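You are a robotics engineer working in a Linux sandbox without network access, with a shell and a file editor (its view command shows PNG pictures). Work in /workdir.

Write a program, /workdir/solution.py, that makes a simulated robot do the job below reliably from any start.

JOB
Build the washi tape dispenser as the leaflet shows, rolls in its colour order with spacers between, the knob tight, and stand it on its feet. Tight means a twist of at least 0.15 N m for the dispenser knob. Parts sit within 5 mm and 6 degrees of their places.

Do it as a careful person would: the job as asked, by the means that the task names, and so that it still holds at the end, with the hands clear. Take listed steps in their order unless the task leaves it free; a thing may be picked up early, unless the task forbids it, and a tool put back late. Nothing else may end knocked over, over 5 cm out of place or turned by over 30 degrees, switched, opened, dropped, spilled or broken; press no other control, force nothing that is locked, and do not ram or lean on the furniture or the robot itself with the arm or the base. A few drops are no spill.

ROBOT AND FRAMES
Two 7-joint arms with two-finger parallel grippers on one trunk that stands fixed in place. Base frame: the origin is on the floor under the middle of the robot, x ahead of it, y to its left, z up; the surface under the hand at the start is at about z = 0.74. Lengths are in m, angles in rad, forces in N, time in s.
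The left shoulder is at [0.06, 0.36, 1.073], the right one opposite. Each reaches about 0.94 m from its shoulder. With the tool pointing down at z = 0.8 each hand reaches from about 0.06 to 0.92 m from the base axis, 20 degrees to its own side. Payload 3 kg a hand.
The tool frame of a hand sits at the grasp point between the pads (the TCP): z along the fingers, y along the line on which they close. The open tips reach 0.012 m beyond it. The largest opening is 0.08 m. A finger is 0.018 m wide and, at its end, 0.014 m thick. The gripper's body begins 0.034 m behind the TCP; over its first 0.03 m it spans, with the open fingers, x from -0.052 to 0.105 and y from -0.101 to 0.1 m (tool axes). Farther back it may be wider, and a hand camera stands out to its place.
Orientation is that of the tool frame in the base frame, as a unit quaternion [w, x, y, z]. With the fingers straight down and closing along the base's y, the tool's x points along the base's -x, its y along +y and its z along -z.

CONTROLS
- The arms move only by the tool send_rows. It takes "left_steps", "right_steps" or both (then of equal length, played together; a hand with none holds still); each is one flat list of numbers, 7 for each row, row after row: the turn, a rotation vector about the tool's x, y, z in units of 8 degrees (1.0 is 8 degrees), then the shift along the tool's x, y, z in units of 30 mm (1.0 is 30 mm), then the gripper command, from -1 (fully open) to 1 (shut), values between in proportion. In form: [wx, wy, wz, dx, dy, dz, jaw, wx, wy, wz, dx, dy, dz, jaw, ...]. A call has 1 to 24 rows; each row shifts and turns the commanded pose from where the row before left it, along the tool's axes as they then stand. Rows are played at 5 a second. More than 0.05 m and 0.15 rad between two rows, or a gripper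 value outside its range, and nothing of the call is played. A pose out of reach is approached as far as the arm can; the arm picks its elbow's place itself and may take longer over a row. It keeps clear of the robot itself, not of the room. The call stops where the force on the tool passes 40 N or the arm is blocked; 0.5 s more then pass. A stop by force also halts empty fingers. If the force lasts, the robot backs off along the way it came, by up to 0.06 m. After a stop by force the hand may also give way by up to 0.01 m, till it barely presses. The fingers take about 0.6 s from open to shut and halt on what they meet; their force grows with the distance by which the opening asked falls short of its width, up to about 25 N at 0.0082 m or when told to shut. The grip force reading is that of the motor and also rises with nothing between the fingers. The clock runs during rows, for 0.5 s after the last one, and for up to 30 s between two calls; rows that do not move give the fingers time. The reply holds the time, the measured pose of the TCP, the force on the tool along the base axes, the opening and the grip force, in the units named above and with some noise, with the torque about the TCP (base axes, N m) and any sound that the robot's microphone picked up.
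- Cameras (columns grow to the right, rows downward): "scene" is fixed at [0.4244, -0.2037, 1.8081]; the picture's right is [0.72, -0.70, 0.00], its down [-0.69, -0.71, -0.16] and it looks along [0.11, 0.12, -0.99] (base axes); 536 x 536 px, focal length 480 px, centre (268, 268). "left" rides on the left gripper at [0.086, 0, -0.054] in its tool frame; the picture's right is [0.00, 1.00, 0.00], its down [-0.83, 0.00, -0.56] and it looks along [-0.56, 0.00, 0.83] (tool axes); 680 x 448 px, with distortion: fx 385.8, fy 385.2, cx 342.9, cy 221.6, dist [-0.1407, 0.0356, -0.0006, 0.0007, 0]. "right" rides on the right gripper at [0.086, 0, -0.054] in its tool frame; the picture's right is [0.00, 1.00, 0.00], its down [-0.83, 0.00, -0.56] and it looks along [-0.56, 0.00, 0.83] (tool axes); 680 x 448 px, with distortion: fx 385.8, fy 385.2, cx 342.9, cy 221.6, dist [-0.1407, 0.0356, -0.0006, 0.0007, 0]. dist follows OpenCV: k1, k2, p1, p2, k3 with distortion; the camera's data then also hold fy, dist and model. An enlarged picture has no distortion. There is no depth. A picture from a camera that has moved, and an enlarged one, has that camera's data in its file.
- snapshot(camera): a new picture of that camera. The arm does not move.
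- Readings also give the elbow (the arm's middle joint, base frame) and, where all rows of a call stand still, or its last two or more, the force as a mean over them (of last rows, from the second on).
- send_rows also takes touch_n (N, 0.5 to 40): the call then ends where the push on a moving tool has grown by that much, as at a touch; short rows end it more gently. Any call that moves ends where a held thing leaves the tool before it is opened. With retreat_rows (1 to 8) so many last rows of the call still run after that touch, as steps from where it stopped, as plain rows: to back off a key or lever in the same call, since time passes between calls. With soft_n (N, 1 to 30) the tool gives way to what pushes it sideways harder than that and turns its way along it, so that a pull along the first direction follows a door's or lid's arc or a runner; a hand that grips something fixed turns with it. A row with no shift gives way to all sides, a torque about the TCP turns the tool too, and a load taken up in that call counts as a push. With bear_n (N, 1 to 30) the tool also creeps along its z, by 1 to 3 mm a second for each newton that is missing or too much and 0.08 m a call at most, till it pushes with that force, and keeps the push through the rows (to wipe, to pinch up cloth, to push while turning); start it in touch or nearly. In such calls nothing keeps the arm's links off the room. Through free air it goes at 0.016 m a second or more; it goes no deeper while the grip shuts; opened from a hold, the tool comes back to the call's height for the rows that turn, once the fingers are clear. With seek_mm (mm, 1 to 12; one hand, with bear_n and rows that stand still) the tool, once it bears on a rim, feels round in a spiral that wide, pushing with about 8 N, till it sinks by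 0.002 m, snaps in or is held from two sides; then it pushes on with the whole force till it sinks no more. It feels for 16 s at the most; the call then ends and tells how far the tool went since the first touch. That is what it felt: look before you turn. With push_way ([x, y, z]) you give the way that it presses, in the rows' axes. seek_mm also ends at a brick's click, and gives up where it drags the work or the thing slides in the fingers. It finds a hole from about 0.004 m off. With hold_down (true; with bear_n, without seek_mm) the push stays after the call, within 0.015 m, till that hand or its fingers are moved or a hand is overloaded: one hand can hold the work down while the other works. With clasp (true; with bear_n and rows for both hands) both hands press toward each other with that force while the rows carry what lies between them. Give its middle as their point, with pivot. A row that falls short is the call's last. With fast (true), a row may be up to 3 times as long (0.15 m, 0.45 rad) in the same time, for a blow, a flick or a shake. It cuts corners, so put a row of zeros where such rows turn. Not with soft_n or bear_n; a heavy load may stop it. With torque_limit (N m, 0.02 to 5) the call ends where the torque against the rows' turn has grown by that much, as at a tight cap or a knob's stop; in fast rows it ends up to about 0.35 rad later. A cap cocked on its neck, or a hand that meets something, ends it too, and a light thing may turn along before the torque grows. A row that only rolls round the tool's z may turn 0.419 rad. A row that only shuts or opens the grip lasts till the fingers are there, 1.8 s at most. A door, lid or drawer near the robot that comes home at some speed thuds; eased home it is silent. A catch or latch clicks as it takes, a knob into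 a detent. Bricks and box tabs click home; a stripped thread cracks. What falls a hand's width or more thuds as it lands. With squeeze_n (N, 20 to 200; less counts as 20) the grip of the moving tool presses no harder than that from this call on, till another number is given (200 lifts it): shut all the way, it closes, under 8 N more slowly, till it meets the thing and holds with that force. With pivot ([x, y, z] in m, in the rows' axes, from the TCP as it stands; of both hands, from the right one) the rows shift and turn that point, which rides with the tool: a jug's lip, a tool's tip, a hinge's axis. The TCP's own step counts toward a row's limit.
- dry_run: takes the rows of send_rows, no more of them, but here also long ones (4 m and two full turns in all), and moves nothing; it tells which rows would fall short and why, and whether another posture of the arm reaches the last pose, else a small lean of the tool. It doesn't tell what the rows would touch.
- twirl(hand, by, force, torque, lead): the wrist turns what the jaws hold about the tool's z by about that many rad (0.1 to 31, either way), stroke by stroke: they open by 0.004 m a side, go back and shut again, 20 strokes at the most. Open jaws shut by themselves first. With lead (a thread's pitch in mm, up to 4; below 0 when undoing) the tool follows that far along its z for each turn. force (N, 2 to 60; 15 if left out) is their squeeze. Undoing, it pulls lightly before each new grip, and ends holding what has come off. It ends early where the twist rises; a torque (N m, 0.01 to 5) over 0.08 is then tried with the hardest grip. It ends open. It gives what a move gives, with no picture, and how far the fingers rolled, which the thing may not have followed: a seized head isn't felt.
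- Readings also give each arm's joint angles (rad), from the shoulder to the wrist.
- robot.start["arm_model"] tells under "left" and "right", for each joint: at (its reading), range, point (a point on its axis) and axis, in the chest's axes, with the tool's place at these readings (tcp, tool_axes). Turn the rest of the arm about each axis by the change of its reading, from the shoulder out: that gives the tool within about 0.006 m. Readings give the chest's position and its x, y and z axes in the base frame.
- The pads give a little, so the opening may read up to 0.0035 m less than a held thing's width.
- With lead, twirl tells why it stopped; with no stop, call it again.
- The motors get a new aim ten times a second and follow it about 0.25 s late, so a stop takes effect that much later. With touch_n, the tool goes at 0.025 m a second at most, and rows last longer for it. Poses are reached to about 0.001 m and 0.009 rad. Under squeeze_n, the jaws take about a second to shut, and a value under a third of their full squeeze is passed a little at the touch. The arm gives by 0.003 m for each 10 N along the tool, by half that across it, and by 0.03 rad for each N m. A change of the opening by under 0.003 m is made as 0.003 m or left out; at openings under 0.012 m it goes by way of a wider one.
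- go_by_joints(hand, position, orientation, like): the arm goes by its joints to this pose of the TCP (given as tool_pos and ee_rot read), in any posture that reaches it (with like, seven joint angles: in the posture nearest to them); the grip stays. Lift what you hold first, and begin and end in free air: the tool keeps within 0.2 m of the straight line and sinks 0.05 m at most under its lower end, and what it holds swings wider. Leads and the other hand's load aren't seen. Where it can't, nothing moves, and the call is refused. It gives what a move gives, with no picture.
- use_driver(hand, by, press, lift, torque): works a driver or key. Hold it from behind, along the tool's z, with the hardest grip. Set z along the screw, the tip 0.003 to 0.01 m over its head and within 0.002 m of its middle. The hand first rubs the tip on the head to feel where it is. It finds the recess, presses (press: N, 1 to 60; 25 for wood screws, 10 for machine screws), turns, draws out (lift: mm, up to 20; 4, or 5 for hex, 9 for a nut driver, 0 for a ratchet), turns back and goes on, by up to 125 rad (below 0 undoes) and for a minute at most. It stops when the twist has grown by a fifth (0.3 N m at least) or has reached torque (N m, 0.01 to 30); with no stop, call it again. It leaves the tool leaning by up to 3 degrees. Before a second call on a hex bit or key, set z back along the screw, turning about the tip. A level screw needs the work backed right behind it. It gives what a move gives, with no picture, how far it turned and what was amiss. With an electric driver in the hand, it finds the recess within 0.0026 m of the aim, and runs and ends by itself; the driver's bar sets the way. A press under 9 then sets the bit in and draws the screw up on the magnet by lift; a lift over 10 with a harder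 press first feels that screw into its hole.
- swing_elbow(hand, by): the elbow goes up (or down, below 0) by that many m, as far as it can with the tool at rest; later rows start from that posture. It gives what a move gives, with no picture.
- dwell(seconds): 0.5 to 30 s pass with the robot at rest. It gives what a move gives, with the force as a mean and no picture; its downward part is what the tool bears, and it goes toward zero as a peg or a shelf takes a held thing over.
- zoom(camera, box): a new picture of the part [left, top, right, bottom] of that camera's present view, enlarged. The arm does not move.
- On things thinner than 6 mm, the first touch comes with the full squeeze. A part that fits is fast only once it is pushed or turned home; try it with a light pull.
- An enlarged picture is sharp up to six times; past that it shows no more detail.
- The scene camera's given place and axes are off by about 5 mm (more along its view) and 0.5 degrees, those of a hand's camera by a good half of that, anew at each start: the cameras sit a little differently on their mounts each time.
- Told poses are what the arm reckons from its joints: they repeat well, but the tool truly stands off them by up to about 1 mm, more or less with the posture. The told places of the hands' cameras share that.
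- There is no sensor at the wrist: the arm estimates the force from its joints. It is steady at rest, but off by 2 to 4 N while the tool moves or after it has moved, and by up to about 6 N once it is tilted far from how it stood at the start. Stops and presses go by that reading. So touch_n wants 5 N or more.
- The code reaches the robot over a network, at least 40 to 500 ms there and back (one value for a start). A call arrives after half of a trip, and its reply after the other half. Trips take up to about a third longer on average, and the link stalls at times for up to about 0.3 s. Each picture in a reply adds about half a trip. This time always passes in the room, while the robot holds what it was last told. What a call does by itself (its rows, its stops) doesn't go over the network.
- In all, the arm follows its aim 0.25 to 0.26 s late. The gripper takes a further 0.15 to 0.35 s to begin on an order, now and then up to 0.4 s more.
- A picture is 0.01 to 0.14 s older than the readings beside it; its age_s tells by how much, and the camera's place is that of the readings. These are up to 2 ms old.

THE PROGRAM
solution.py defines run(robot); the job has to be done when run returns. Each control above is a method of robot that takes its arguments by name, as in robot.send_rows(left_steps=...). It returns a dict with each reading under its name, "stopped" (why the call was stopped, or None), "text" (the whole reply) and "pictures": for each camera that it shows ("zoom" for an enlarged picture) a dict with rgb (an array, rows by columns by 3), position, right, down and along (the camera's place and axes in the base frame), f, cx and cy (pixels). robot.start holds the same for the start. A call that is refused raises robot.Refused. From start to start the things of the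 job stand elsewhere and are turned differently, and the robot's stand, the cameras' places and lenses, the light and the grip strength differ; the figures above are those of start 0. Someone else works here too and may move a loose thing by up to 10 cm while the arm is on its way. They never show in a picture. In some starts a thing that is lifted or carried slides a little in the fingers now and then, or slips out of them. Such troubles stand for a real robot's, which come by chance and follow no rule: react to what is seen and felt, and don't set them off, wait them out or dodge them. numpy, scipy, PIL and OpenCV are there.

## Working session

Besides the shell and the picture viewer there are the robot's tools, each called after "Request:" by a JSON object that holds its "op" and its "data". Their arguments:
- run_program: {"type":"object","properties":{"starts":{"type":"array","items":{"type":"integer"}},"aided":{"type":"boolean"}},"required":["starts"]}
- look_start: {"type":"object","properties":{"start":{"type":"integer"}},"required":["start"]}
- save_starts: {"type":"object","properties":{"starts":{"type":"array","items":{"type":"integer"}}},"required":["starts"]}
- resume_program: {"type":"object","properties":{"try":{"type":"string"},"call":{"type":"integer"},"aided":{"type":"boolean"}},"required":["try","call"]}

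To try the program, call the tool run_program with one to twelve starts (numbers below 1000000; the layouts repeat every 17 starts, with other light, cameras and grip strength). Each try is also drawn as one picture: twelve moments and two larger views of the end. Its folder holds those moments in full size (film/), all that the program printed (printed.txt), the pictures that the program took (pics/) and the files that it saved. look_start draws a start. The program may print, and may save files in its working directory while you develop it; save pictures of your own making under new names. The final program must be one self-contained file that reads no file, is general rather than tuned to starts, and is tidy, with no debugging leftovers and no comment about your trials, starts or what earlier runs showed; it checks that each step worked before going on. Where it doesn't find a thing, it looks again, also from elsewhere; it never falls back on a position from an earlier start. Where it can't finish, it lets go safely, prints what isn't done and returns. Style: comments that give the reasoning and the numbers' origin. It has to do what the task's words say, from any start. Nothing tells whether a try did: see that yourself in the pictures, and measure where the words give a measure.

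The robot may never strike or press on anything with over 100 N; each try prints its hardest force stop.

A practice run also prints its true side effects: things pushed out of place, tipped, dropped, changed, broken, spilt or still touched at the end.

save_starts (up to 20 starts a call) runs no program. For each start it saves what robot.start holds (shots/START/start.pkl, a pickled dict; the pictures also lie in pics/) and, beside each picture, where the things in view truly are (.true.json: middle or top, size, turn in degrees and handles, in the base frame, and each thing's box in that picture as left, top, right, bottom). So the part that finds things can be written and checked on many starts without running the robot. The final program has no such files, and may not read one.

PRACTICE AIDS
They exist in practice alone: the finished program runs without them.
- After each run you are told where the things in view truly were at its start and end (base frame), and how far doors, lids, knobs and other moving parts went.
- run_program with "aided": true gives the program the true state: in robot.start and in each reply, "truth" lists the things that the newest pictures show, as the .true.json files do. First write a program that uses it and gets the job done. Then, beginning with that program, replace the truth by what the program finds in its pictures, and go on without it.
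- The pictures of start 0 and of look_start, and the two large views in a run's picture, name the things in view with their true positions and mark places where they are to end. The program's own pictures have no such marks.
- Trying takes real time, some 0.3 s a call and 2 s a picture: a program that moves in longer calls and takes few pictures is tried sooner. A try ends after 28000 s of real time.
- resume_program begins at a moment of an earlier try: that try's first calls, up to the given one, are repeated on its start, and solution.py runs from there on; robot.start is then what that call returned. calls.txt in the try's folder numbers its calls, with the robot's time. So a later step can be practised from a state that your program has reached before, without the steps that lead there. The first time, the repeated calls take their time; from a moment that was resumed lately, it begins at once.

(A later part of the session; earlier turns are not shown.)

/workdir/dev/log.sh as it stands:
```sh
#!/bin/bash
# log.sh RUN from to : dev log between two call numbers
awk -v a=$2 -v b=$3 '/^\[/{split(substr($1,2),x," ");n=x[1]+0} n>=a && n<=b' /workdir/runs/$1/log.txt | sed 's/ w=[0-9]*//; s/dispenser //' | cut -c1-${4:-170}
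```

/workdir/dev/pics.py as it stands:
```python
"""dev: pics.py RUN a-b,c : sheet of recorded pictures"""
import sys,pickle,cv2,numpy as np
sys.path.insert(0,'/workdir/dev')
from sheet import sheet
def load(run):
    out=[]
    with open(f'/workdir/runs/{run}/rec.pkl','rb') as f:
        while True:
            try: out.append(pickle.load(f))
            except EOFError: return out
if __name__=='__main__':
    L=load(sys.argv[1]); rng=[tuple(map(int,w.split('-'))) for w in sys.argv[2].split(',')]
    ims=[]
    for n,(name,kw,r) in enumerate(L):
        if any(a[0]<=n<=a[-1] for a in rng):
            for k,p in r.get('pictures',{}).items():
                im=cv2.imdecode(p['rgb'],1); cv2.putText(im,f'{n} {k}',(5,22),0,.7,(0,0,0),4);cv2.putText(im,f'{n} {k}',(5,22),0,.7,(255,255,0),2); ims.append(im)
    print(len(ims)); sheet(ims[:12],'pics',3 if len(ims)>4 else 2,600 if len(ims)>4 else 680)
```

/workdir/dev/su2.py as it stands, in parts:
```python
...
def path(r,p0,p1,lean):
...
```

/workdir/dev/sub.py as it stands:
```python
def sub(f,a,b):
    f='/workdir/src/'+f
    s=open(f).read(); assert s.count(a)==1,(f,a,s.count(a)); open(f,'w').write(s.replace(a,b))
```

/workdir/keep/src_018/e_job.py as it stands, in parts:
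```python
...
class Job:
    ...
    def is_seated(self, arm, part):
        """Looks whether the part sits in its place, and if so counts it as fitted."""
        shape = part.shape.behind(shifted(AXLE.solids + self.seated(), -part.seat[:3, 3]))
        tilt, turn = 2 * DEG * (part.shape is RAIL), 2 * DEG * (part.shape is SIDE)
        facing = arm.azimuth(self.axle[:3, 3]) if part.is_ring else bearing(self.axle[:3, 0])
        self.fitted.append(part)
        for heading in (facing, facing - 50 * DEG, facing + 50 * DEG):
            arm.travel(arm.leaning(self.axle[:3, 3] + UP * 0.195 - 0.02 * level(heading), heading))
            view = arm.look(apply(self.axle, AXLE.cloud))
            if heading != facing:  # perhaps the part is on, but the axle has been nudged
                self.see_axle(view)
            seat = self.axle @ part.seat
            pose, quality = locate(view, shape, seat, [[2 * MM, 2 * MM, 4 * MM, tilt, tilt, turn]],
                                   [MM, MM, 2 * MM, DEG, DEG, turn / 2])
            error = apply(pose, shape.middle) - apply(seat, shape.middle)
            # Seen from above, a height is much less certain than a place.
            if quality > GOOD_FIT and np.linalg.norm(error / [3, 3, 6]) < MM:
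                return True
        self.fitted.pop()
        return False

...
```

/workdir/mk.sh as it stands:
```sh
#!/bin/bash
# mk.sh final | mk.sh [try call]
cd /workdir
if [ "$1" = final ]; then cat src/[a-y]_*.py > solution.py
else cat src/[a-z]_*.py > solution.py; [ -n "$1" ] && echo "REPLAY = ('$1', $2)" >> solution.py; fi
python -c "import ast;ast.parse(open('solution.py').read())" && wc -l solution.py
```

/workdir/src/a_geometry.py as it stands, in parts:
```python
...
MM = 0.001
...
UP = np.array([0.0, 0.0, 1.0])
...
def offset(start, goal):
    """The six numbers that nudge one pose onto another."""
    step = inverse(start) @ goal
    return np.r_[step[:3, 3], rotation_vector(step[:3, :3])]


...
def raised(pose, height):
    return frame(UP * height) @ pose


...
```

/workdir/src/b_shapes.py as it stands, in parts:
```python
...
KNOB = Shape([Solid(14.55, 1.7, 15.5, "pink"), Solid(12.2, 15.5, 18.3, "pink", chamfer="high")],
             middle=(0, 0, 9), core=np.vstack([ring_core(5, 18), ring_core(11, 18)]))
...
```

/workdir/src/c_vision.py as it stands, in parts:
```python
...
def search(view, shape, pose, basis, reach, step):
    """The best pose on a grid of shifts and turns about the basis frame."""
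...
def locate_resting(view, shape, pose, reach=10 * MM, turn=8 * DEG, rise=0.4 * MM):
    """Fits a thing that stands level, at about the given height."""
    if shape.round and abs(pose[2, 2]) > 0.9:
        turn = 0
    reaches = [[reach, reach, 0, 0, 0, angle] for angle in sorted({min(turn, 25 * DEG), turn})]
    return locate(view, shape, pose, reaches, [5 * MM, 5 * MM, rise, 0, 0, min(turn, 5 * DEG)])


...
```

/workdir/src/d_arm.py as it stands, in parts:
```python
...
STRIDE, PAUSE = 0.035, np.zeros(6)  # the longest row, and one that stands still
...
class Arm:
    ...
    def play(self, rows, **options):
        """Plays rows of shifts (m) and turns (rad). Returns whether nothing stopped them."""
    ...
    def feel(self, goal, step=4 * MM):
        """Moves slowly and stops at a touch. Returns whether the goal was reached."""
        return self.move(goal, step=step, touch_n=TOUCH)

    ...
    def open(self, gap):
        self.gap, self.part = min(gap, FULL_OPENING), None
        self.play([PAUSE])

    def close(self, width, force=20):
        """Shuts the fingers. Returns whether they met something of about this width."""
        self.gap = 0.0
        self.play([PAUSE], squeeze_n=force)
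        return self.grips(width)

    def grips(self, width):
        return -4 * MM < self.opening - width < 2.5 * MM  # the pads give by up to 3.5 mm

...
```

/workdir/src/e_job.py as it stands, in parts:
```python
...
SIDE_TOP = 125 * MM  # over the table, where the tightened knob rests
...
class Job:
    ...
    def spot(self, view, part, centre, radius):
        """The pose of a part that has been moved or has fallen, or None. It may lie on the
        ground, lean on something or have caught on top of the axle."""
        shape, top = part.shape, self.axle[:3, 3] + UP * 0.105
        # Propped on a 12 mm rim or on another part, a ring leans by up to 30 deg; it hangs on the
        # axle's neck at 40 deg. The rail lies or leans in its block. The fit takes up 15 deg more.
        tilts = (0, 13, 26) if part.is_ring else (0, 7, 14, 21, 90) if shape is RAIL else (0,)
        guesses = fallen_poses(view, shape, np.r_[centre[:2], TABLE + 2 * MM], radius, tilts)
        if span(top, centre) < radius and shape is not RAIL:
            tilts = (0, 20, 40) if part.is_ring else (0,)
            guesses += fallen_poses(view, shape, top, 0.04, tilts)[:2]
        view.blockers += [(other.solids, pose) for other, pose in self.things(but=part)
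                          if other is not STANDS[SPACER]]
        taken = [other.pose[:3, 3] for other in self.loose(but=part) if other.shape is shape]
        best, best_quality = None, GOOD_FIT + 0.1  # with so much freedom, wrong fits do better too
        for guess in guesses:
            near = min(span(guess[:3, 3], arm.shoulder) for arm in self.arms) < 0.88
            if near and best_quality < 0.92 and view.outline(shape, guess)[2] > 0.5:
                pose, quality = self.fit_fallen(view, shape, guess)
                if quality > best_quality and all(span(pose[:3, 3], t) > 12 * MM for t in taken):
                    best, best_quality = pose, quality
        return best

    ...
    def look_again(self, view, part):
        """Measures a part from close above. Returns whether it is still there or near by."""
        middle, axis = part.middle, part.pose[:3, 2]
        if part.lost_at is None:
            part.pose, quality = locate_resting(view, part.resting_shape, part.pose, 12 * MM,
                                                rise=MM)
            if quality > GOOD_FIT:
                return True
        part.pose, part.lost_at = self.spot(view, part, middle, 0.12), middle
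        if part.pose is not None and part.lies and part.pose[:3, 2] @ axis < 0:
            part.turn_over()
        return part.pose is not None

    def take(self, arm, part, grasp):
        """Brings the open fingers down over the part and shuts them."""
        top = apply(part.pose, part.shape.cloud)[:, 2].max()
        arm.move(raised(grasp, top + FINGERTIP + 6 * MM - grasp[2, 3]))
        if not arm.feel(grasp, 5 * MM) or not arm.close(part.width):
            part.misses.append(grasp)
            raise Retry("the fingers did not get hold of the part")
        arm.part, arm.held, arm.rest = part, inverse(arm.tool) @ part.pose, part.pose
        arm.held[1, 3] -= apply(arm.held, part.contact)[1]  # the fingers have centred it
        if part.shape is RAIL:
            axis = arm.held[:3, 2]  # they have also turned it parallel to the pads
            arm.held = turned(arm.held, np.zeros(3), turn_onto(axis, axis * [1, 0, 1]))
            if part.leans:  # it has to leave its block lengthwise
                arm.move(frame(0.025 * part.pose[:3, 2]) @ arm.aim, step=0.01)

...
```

```bash
cd /workdir; cat dev/trace.py; python dev/trace.py 022_start3 88-93 right disc 2>&1 | cut -c1-260; python dev/trace.py 022_start3 108-135 right disc 2>&1 | cut -c1-260
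```

```text
"""dev: trace.py RUN a-b side : per call summary"""
import sys,numpy as np
sys.path.insert(0,'/workdir/dev')
from pics import load
np.set_printoptions(precision=3,suppress=True,linewidth=200)
L=load(sys.argv[1]);a,b=map(int,sys.argv[2].split('-'));s=sys.argv[3] if len(sys.argv)>3 else 'left'
want=sys.argv[4].split(',') if len(sys.argv)>4 else ['axle','knob']
for n,(name,kw,r) in enumerate(L):
    if a<=n<=b:
        st=np.array(kw.get(s+'_steps',[])).reshape(-1,7)
        d=f"{len(st)}r sh{(st[:,3:6].sum(0)*30).round(1)} t{(st[:,:3].sum(0)*8).round(0)} j{st[-1,6]:.2f}" if len(st) else ''
        o={k:v for k,v in kw.items() if 'steps' not in k and k!='box'}
        tr=' '.join(f"{t['name'].split()[-1]}{(np.array(t['centre'])*1e3).round(1)}y{t['yaw']}t{t['tilt']}" for t in r.get('truth') or [] if any(w in t['name'] for w in want)) if name!='send_rows' else ''
        if s+'_tool_pos' not in r: print(n,name,tr); continue
        print(n,f"{r.get('clock',0):.0f}",name[:4],d,o or '','p',(np.array(r[s+'_tool_pos'])*1e3).round(1),'F',r[s+'_ft_force'],'M',r[s+'_moment'],'op',r[s+'_opening'],r[s+'_finger_force'],'STOP' if r.get('stopped') else '',tr)
88 snapshot disc[ 670. -135.  741.]y6.0t180 disc[ 629. -313.  753.]y-94.0t0 disc[ 624. -392.  753.]y-94.0t0 disc[ 714. -238.  753.]y-94.0t0 disc[ 709. -318.  753.]y-94.0t0
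89 170 send 2r sh[ 2.2  0.5 50.9] t[ 0. -0.  0.] j-0.64  p [ 669.6 -134.7  760.2] F [-0.2, -1.9, 0.4] M [0.3, -0.06, 0.03] op 0.0657 0.2  
90 171 send 2r sh[-0.  0.  9.] t[ 0. -0.  0.] j-0.64 {'touch_n': 10.0} p [ 669.7 -135.3  752.6] F [-1.1, -0.5, 0.7] M [0.06, -0.16, 0.12] op 0.0657 0.1  
91 173 send 1r sh[0. 0. 0.] t[0. 0. 0.] j1.00 {'squeeze_n': 20} p [ 669.7 -135.2  752.6] F [0.8, 0.8, -0.6] M [-0.1, 0.02, 0.05] op 0.0504 0.0 STOP 
92 176 send 13r sh[-101.4   48.5 -171.1] t[  0.   0. -21.] j1.00  p [662.9 -21.6 923.7] F [-0.4, -1.5, 0.9] M [0.23, -0.1, -0.04] op 0.0 9.9  
93 snapshot 
108 snapshot 
109 221 send 2r sh[ 1.   0.2 51.3] t[0. 0. 0.] j-0.64  p [ 669.3 -135.   761.3] F [-1.4, 0.3, 0.4] M [0.02, -0.13, 0.06] op 0.0651 0.2  
110 222 send 2r sh[0. 0. 9.] t[-0. -0. -0.] j-0.64 {'touch_n': 10.0} p [ 669.6 -134.9  752.5] F [-1.2, -0.6, 2.3] M [0.0, -0.33, 0.07] op 0.0651 0.3  
111 224 send 1r sh[0. 0. 0.] t[0. 0. 0.] j1.00 {'squeeze_n': 20} p [ 669.3 -134.9  752.5] F [-2.0, -0.4, 3.0] M [0.09, -0.25, 0.04] op 0.0485 17.5  
112 226 send 13r sh[-100.4   49.9 -171.5] t[  0.  -0. -20.] j1.00  p [ 668.9 -134.9  929.6] F [-0.2, -0.8, -0.4] M [0.17, 0.03, -0.07] op 0.0384 0.1 STOP 
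113 227 send 1r sh[-0.  -0.  -0.4] t[0. 0. 0.] j1.00  p [ 668.7 -134.7  929.7] F [-0.7, -1.4, -0.3] M [0.25, -0.1, -0.13] op 0.0134 0.0  
114 228 send 1r sh[0. 0. 0.] t[0. 0. 0.] j0.31  p [ 668.7 -134.7  929.7] F [-0.6, -1.2, -0.5] M [0.23, -0.09, -0.13] op 0.0275 0.0  
115 230 send 6r sh[ 93.8  39.4 -41.4] t[-0.  0. 40.] j0.31  p [ 572.2 -172.2  970.9] F [-1.0, -0.7, -2.3] M [0.22, -0.11, 0.02] op 0.0275 0.1  
116 snapshot disc[ 665. -132.  741.]y4.0t180 disc[ 629. -313.  753.]y-94.0t0 disc[ 624. -392.  753.]y-94.0t0 disc[ 714. -238.  753.]y-94.0t0 disc[ 709. -318.  753.]y-94.0t0
117 zoom disc[ 665. -132.  741.]y4.0t180 disc[ 629. -313.  753.]y-94.0t0 disc[ 624. -392.  753.]y-94.0t0 disc[ 714. -238.  753.]y-94.0t0 disc[ 709. -318.  753.]y-94.0t0
118 245 send 11r sh[-96.6 -22.9 159.1] t[ -0.   0. -40.] j-0.64  p [ 664.4 -131.5  812.2] F [-1.8, -0.8, 1.1] M [0.1, -0.32, 0.03] op 0.0655 0.1  
119 snapshot disc[ 665. -132.  741.]y4.0t180 disc[ 629. -313.  753.]y-94.0t0 disc[ 624. -392.  753.]y-94.0t0 disc[ 714. -238.  753.]y-94.0t0 disc[ 709. -318.  753.]y-94.0t0
120 258 send 2r sh[ 0.3 -0.2 51.1] t[ 0.  0. -0.] j-0.64  p [ 664.6 -131.2  761.2] F [-1.1, -1.5, 0.7] M [0.24, -0.11, 0.03] op 0.0655 0.0  
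121 259 send 2r sh[-0.  0.  9.] t[ 0.  0. -0.] j-0.64 {'touch_n': 10.0} p [ 664.3 -131.5  752.5] F [-1.2, -1.8, 2.3] M [0.27, -0.18, 0.13] op 0.0655 0.0  
122 260 send 1r sh[0. 0. 0.] t[0. 0. 0.] j1.00 {'squeeze_n': 20} p [ 664.2 -131.7  752.5] F [-0.8, -1.6, 0.6] M [0.32, -0.13, 0.04] op 0.0605 0.0 STOP 
123 261 send 1r sh[0. 0. 0.] t[0. 0. 0.] j-0.86  p [ 664.2 -131.8  752.5] F [-0.5, -1.7, 0.6] M [0.35, -0.12, 0.03] op 0.0743 0.1  
124 263 send 9r sh[   0.     0.  -177.5] t[0. 0. 0.] j-0.86  p [ 664.2 -131.6  929.8] F [0.2, -1.2, -0.4] M [0.21, -0.12, -0.1] op 0.0743 0.1  
125 266 send 8r sh[ -0.2  -0.3 118. ] t[  0.   0. -20.] j-0.64  p [ 665.  -131.3  812.2] F [-2.2, 0.7, 1.2] M [0.01, -0.34, -0.08] op 0.0653 0.0  
126 snapshot disc[ 665. -132.  741.]y4.0t180 disc[ 629. -313.  753.]y-94.0t0 disc[ 624. -392.  753.]y-94.0t0 disc[ 714. -238.  753.]y-94.0t0 disc[ 709. -318.  753.]y-94.0t0
127 269 send 2r sh[ 0.5  0.  51.1] t[-0. -0.  0.] j-0.64  p [ 664.7 -131.6  760.4] F [-0.8, 0.9, -0.2] M [-0.08, -0.15, 0.06] op 0.0653 0.0  
128 270 send 2r sh[0. 0. 9.] t[0. 0. 0.] j-0.64 {'touch_n': 10.0} p [ 664.5 -131.5  752.6] F [-1.1, -1.3, -0.1] M [0.14, -0.21, -0.15] op 0.0653 0.1 STOP 
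129 272 send 9r sh[   0.5   -0.  -177.4] t[0. 0. 0.] j-0.64  p [ 664.3 -132.2  929.8] F [-1.4, -1.0, -0.3] M [0.22, -0.19, -0.1] op 0.0653 0.0  
130 274 send 8r sh[  0.4  -0.2 118. ] t[  0.  -0. -20.] j-0.64  p [ 664.6 -132.5  812.5] F [-1.2, -1.0, -0.3] M [0.16, -0.17, -0.04] op 0.0653 0.1  
131 snapshot disc[ 665. -132.  741.]y4.0t180 disc[ 629. -313.  753.]y-94.0t0 disc[ 624. -392.  753.]y-94.0t0 disc[ 714. -238.  753.]y-94.0t0 disc[ 709. -318.  753.]y-94.0t0
132 283 send 2r sh[-0.3 -0.  51.2] t[-0. -0. -0.] j-0.64  p [ 665.  -132.8  760.4] F [-0.8, -2.8, 0.6] M [0.42, -0.03, 0.02] op 0.0653 0.0  
133 284 send 2r sh[0. 0. 9.] t[ 0.  0. -0.] j-0.64 {'touch_n': 10.0} p [ 665.  -132.6  752.4] F [-1.2, -1.7, 1.4] M [0.2, -0.3, 0.01] op 0.0653 0.0  
134 285 send 1r sh[0. 0. 0.] t[0. 0. 0.] j1.00 {'squeeze_n': 20} p [ 664.5 -132.5  752.4] F [-0.7, -1.2, 2.4] M [0.09, -0.14, 0.05] op 0.0487 17.8  
135 288 send 13r sh[-108.2   -1.4 -171.4] t[-0. -0. 20.] j1.00  p [659.9 -23.4 923.1] F [-1.6, -0.6, 0.3] M [0.16, -0.28, -0.02] op 0.0487 20.4  
```

```bash
cd /workdir; python - <<'E'
import pickle
def load(p):
    out=[]
    with open(p,'rb') as f:
        while True:
            try: out.append(pickle.load(f))
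            except EOFError: return out
L=load('runs/022_start1/rec.pkl')
for n in range(234,len(L)):
    t=[(x['centre'],x['tilt']) for x in L[n][2].get('truth',[]) if 'rail' in x['name']]
    if L[n][2]['pictures'] or 'heard' in L[n][2]['text']: print(n,L[n][0],t,[l for l in L[n][2]['text'].split('\n') if 'heard' in l])
E
```

```text
236 send_rows [([0.51, 0.103, 0.748], 89)] ['heard: thud']
237 send_rows [([0.215, 0.008, 0.052], 90)] ['heard: thud']
240 zoom [([0.215, 0.008, 0.052], 90)] []
242 zoom [([0.215, 0.008, 0.052], 90)] []
244 zoom [([0.215, 0.008, 0.052], 90)] []
246 snapshot [([0.215, 0.008, 0.052], 90)] []
248 snapshot [([0.215, 0.008, 0.052], 90)] []
250 snapshot [([0.215, 0.008, 0.052], 90)] []
252 snapshot [([0.215, 0.008, 0.052], 90)] []
255 snapshot [([0.215, 0.008, 0.052], 90)] []
258 snapshot [([0.215, 0.008, 0.052], 90)] []
260 snapshot [([0.215, 0.008, 0.052], 90)] []
262 snapshot [([0.215, 0.008, 0.052], 90)] []
264 snapshot [([0.215, 0.008, 0.052], 90)] []
267 snapshot [([0.215, 0.008, 0.052], 90)] []
270 snapshot [([0.215, 0.008, 0.052], 90)] []
273 snapshot [([0.215, 0.008, 0.052], 90)] []
276 snapshot [([0.215, 0.008, 0.052], 90)] []
279 snapshot [([0.215, 0.008, 0.052], 90)] []
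282 snapshot [([0.215, 0.008, 0.052], 90)] []
284 snapshot [([0.215, 0.008, 0.052], 90)] []
286 snapshot [([0.215, 0.008, 0.052], 90)] []
288 snapshot [([0.215, 0.008, 0.052], 90)] []
290 snapshot [([0.215, 0.008, 0.052], 90)] []
292 snapshot [([0.215, 0.008, 0.052], 90)] []
```

```bash
cd /workdir; python - <<'E'
import pickle,glob,numpy as np
def load(p):
    out=[]
    with open(p,'rb') as f:
        while True:
            try: out.append(pickle.load(f))
            except EOFError: return out
for run in sorted(glob.glob('runs/019*')+glob.glob('runs/02*')):
    L=load(run+'/rec.pkl')
    for n,(name,kw,r) in enumerate(L):
        if kw.get('squeeze_n')==20:
            s='left' if 'left_steps' in kw else 'right'
            z=r[s+'_tool_pos'][2]
            if z<0.7578 and r[s+'_opening']>0.046 or r[s+'_opening']<0.004:
                print(run[5:],n,s,'z',z,'op',r[s+'_opening'],'F',r[s+'_ft_force'][2],'stop',bool(r['stopped']),'next',[ (L[k][2].get(s+'_opening'),bool(L[k][2].get('stopped'))) for k in (n+1,n+3) if k<len(L)])
E
```

```text
021_start1 138 right z 0.7518 op 0.0483 F 2.7 stop False next [(0.0483, False), (0.0483, False)]
021_start1 343 right z 0.7532 op 0.0553 F 1.8 stop False next [(0.0553, False), (None, False)]
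021_start3 100 right z 0.7569 op 0.0489 F 0.7 stop False next [(0.08, False), (0.0, False)]
021_start4 134 right z 0.7577 op 0.0486 F -0.1 stop False next [(0.0484, False), (0.0484, False)]
021_start4 190 right z 0.7576 op 0.0484 F 0.5 stop False next [(0.0484, False), (0.0484, False)]
021_start4 227 right z 0.7571 op 0.0486 F 0.8 stop False next [(0.0801, False), (0.014, False)]
021_start4 243 right z 0.7574 op 0.0486 F -1.0 stop False next [(0.0486, False), (0.0486, False)]
021_start4 305 right z 0.7574 op 0.0491 F -0.8 stop False next [(0.0491, False), (None, False)]
021_start8 70 right z 0.7566 op 0.0489 F 2.0 stop False next [(0.0798, False), (0.0141, False)]
021_start8 100 right z 0.7518 op 0.0486 F 3.3 stop False next [(0.0486, False), (0.0486, False)]
021_start8 136 right z 0.757 op 0.0489 F 2.3 stop False next [(0.0801, False), (0.0141, False)]
022_start12 67 right z 0.7576 op 0.0484 F 1.7 stop False next [(0.0484, False), (0.0484, False)]
022_start12 93 right z 0.7568 op 0.0491 F 1.1 stop False next [(0.0491, False), (0.0491, False)]
022_start12 224 right z 0.7523 op 0.0486 F 0.7 stop False next [(0.0486, False), (0.0486, False)]
022_start3 61 right z 0.757 op 0.0489 F 0.0 stop False next [(0.08, False), (0.0, False)]
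022_start3 91 right z 0.7526 op 0.0504 F -0.6 stop True next [(0.0, False), (0.0141, False)]
022_start3 111 right z 0.7525 op 0.0485 F 3.0 stop False next [(0.0384, True), (0.0275, False)]
022_start3 122 right z 0.7525 op 0.0605 F 0.6 stop True next [(0.0743, False), (0.0653, False)]
022_start3 134 right z 0.7524 op 0.0487 F 2.4 stop False next [(0.0487, False), (0.0487, False)]
022_start3 281 right z 0.7577 op 0.0489 F -0.8 stop False next [(0.0489, False), (0.0489, False)]
022_start6 103 right z 0.7562 op 0.049 F 0.3 stop False next [(0.049, False), (0.049, False)]
022_start6 129 right z 0.7565 op 0.049 F 1.6 stop False next [(0.08, False), (0.0001, False)]
022_start6 148 right z 0.7524 op 0.0484 F 1.3 stop False next [(0.0484, False), (0.0484, False)]
022_start6 185 right z 0.7568 op 0.049 F 0.3 stop False next [(0.08, False), (0.0011, False)]
022_start6 197 right z 0.7563 op 0.049 F 1.0 stop False next [(0.049, False), (0.049, False)]
022_start6 223 right z 0.7564 op 0.049 F 0.7 stop False next [(0.049, False), (0.049, False)]
022_start6 260 right z 0.7563 op 0.0484 F 1.7 stop False next [(0.08, False), (0.0003, False)]
```

```bash
cd /workdir; dev/log.sh 022_start6 97 103 200; python dev/trace.py 022_start6 98-103 right xx | cut -c1-220; dev/log.sh 022_start6 218 223 200;  python dev/trace.py 022_start6 218-223 right xx | cut -c1-220
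```

```text
[97 t=170] see_axle True [ 606.5 -110.4  740. ] yaw -15.4 tilt 0.0 true axle d=[-0.1  0.   0. ] yaw -105.0 tilt 0
[98 t=174] plan_grasp spacer 1 [ 603.9 -289.2  752. ] yaw 0.0 tilt 0.0 right gap 0.0655 turn 40 (0, 0, 0) clear [ 3.7 31.7]
      fit look_again q=0.99 c=1.00 moved [ 1.2  1.3 -1.9]
[103 t=181] close right True 0.049 F 0.3
      fit measure_held q=0.82 c=0.96 moved [-0.3 -0.4  0.7]
98 174 send   p [ 556.3 -480.1  950.4] F [-0.9, -2.0, 1.7] M [0.22, -0.18, 0.19] op 0.0484 0.0  
99 177 send 13r sh[-85.7 167.1 132. ] t[  0.  -0. -61.] j-0.64  p [ 603.8 -289.6  817.6] F [-0.4, -2.1, 0.2] M [0.13, -0.11, 0.24] op 0.0655 0.0  
100 snapshot 
101 178 send 2r sh[-2.   0.1 47. ] t[-0. -0. -0.] j-0.64  p [ 605.3 -287.6  770.5] F [0.2, -2.7, 1.9] M [0.29, -0.18, 0.03] op 0.0655 0.0  
102 180 send 3r sh[ 0.   0.  14.5] t[-0. -0.  0.] j-0.64 {'touch_n': 10.0} p [ 605.6 -287.9  756.3] F [-1.5, 0.4, 1.5] M [-0.07, -0.12, 0.18] op 0.0655 0.6  
103 181 send 1r sh[0. 0. 0.] t[0. 0. 0.] j1.00 {'squeeze_n': 20} p [ 605.6 -287.9  756.2] F [-0.9, 0.6, 0.3] M [-0.12, -0.17, 0.14] op 0.049 18.9  
[218 t=384] plan_grasp spacer 4 [ 526.7 -371.1  752. ] yaw 0.0 tilt 0.0 right gap 0.0655 turn 0 (0, 0, 0) clear [ 6.7773 37.5   ]
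      fit look_again q=0.98 c=1.00 moved [ 1.6  1.2 -2.2]
[223 t=390] close right True 0.049 F 0.7
      fit measure_held q=0.85 c=0.96 moved [-0.3  0.   1.1]
218 384 send   p [ 575.9 -460.1  950. ] F [-0.8, -2.5, 0.9] M [0.32, -0.12, 0.08] op 0.063 0.1  
219 386 send 8r sh[ 60.8  81.3 131.8] t[  0.  -0. -10.] j-0.64  p [ 527.  -371.9  818. ] F [-0.5, -1.2, 2.1] M [-0.06, -0.14, 0.16] op 0.066 0.0  
220 snapshot 
221 387 send 2r sh[-1.4  1.7 47.4] t[-0. -0. -0.] j-0.64  p [ 528.  -369.3  770.4] F [-0.8, -1.0, 1.9] M [0.21, -0.15, 0.0] op 0.066 0.0  
222 388 send 3r sh[ 0.   0.  14.5] t[-0. -0.  0.] j-0.64 {'touch_n': 10.0} p [ 528.  -370.1  756.4] F [0.6, -2.1, 0.7] M [0.11, -0.07, 0.18] op 0.066 0.0  
223 390 send 1r sh[0. 0. 0.] t[0. 0. 0.] j1.00 {'squeeze_n': 20} p [ 528.  -370.1  756.4] F [1.1, -2.0, 0.7] M [0.09, -0.01, 0.14] op 0.049 19.5  
```

```bash
cd /workdir; python - <<'E'
import glob,re,numpy as np
for run in sorted(glob.glob('runs/016*')+glob.glob('runs/02*')):
    name=None; out={}
    for l in open(run+'/log.txt'):
        m=re.search(r'plan_grasp (\w+) (\w+)?',l)
        if m: name='roll' if m.group(2)=='roll' else m.group(1)
        m=re.search(r'fit (look_again|pick|fetch\w*) q=(\S+) c=\S+ moved \[(.*)\]',l)
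        if m and float(m.group(2))>.65: out.setdefault(name,[]).append(float(m.group(3).split()[2]))
    print(run[5:],{k:(round(np.mean(v),1),min(v),max(v)) if len(v)>1 else v for k,v in out.items()}.__repr__().replace('np.float64',''))
E
```

```text
016_start1 {'roll': ((-2.1), -2.6, -1.9), 'spacer': ((-1.1), -1.6, -0.4), 'rail': [-1.6], 'side': [-0.5], 'knob': [-0.9]}
016_start11 {'roll': ((0.6), 0.0, 1.3), 'spacer': ((-2.0), -2.3, -1.6), 'rail': [0.4], 'side': [-0.1], 'knob': [2.2]}
016_start12 {'roll': ((-0.5), -0.9, -0.2), 'spacer': ((-0.8), -1.0, -0.6), 'rail': [-1.0], 'side': [-0.1], 'knob': [0.4]}
016_start15 {'roll': ((-0.6), -0.9, -0.4), 'spacer': ((-1.4), -1.6, -1.0), 'rail': [-0.6], 'side': [-0.8], 'knob': [0.5]}
016_start16 {'roll': ((-1.6), -1.9, -1.3), 'spacer': ((-0.6), -0.8, -0.4), 'rail': [-0.6], 'side': [-0.6], 'knob': [-0.4]}
016_start17 {'roll': ((0.3), 0.0, 0.9), 'spacer': ((-0.6), -0.8, -0.4), 'rail': [0.3], 'side': [0.2], 'knob': [0.9]}
016_start2 {'roll': ((-0.1), -0.4, 0.3), 'spacer': ((-0.4), -1.0, 0.5), 'rail': [0.2], 'side': [-0.2], 'knob': [0.8]}
016_start4 {'roll': ((-1.4), -1.8, -1.2), 'spacer': ((0.0), -0.2, 0.3), 'rail': [-0.9], 'side': [0.2], 'knob': [0.3]}
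016_start5 {'roll': ((-1.8), -1.9, -1.7), 'spacer': ((-1.2), -1.4, -1.1), 'rail': [-1.5], 'side': [-0.4], 'knob': [-0.2]}
016_start6 {'roll': ((-0.9), -1.1, -0.6), 'spacer': ((-1.0), -1.2, -0.8), 'rail': [-1.0], 'side': [-0.1], 'knob': [-0.2]}
016_start7 {'roll': ((-1.4), -1.6, -1.2), 'spacer': ((-0.7), -0.9, -0.4), 'rail': [-0.8], 'side': [-0.6], 'knob': [-0.2]}
016_start9 {'roll': ((-1.3), -1.5, -1.2), 'spacer': ((-0.6), -0.8, -0.4), 'rail': [-1.4], 'side': [0.1], 'knob': [-0.1]}
020_start0 {'rail': [-0.3]}
020_start2 {'rail': [0.1]}
021_start1 {'roll': ((-0.7), -1.0, -0.4), 'spacer': ((0.4), 0.1, 0.7), 'rail': [-0.4], 'side': [0.8]}
021_start3 {'roll': ((-1.0), -1.1, -0.9), 'spacer': [-1.1]}
021_start4 {'roll': ((-1.6), -2.0, -1.4), 'spacer': ((-1.0), -1.2, -0.6), 'rail': [-0.9], 'side': [-0.9], 'knob': [-0.0]}
021_start8 {'roll': ((-1.1), -1.1, -1.1), 'spacer': ((-1.4), -1.4, -1.4)}
022_start1 {'roll': ((-1.3), -1.5, -0.9), 'spacer': ((-0.0), -0.2, 0.3), 'rail': [-1.0]}
022_start12 {'roll': ((-0.3), -0.5, 0.1), 'spacer': ((-0.8), -1.0, -0.6), 'rail': [-1.0], 'side': [0.1], 'knob': [0.4]}
022_start3 {'roll': ((-1.6), -1.7, -1.5), 'spacer': ((-0.7), -0.7, -0.6), 'rail': [-0.9], 'side': [-0.2], 'knob': [-0.1]}
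022_start6 {'roll': ((-0.8), -1.3, -0.5), 'spacer': ((-2.0), -2.4, -1.8), 'rail': [-1.1], 'side': [-1.3], 'knob': [0.2]}
```

```bash
cd /workdir; python - <<'E'
import sys; sys.path.insert(0,'dev')
from sub import sub
sub('e_job.py','''            part.pose, quality = locate_resting(view, part.resting_shape, part.pose, 12 * MM,
                                                rise=MM)
''','''            shape = part.resting_shape
            part.pose, quality = locate_resting(view, shape, part.pose, 12 * MM, rise=0)
''')
sub('d_arm.py','''        self.gap = 0.0
        self.play([PAUSE], squeeze_n=force)
        return self.grips(width)
''','''        self.gap = 0.0
        if not self.play([PAUSE], squeeze_n=force):  # tips that scrape the ground trip the stop
            self.play([offset(self.aim, raised(self.aim, 0.5 * MM))] + [PAUSE] * 8)
        return self.grips(width)
''')
sub('e_job.py','''        if not arm.feel(grasp, 5 * MM) or not arm.close(part.width):
            part.misses''','''        arm.feel(grasp, 5 * MM)
        if arm.tool[2, 3] > grasp[2, 3] + 2 * MM or not arm.close(part.width):
            part.misses''')
sub('e_job.py','''        shape, top = part.shape, self.axle[:3, 3] + UP * 0.105
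''','''        shape = part.shape
        top = self.axle[:3, 3] + UP * (SIDE_TOP if shape is KNOB else 0.105)
''')
E
./mk.sh
```

```text
1918 solution.py
```

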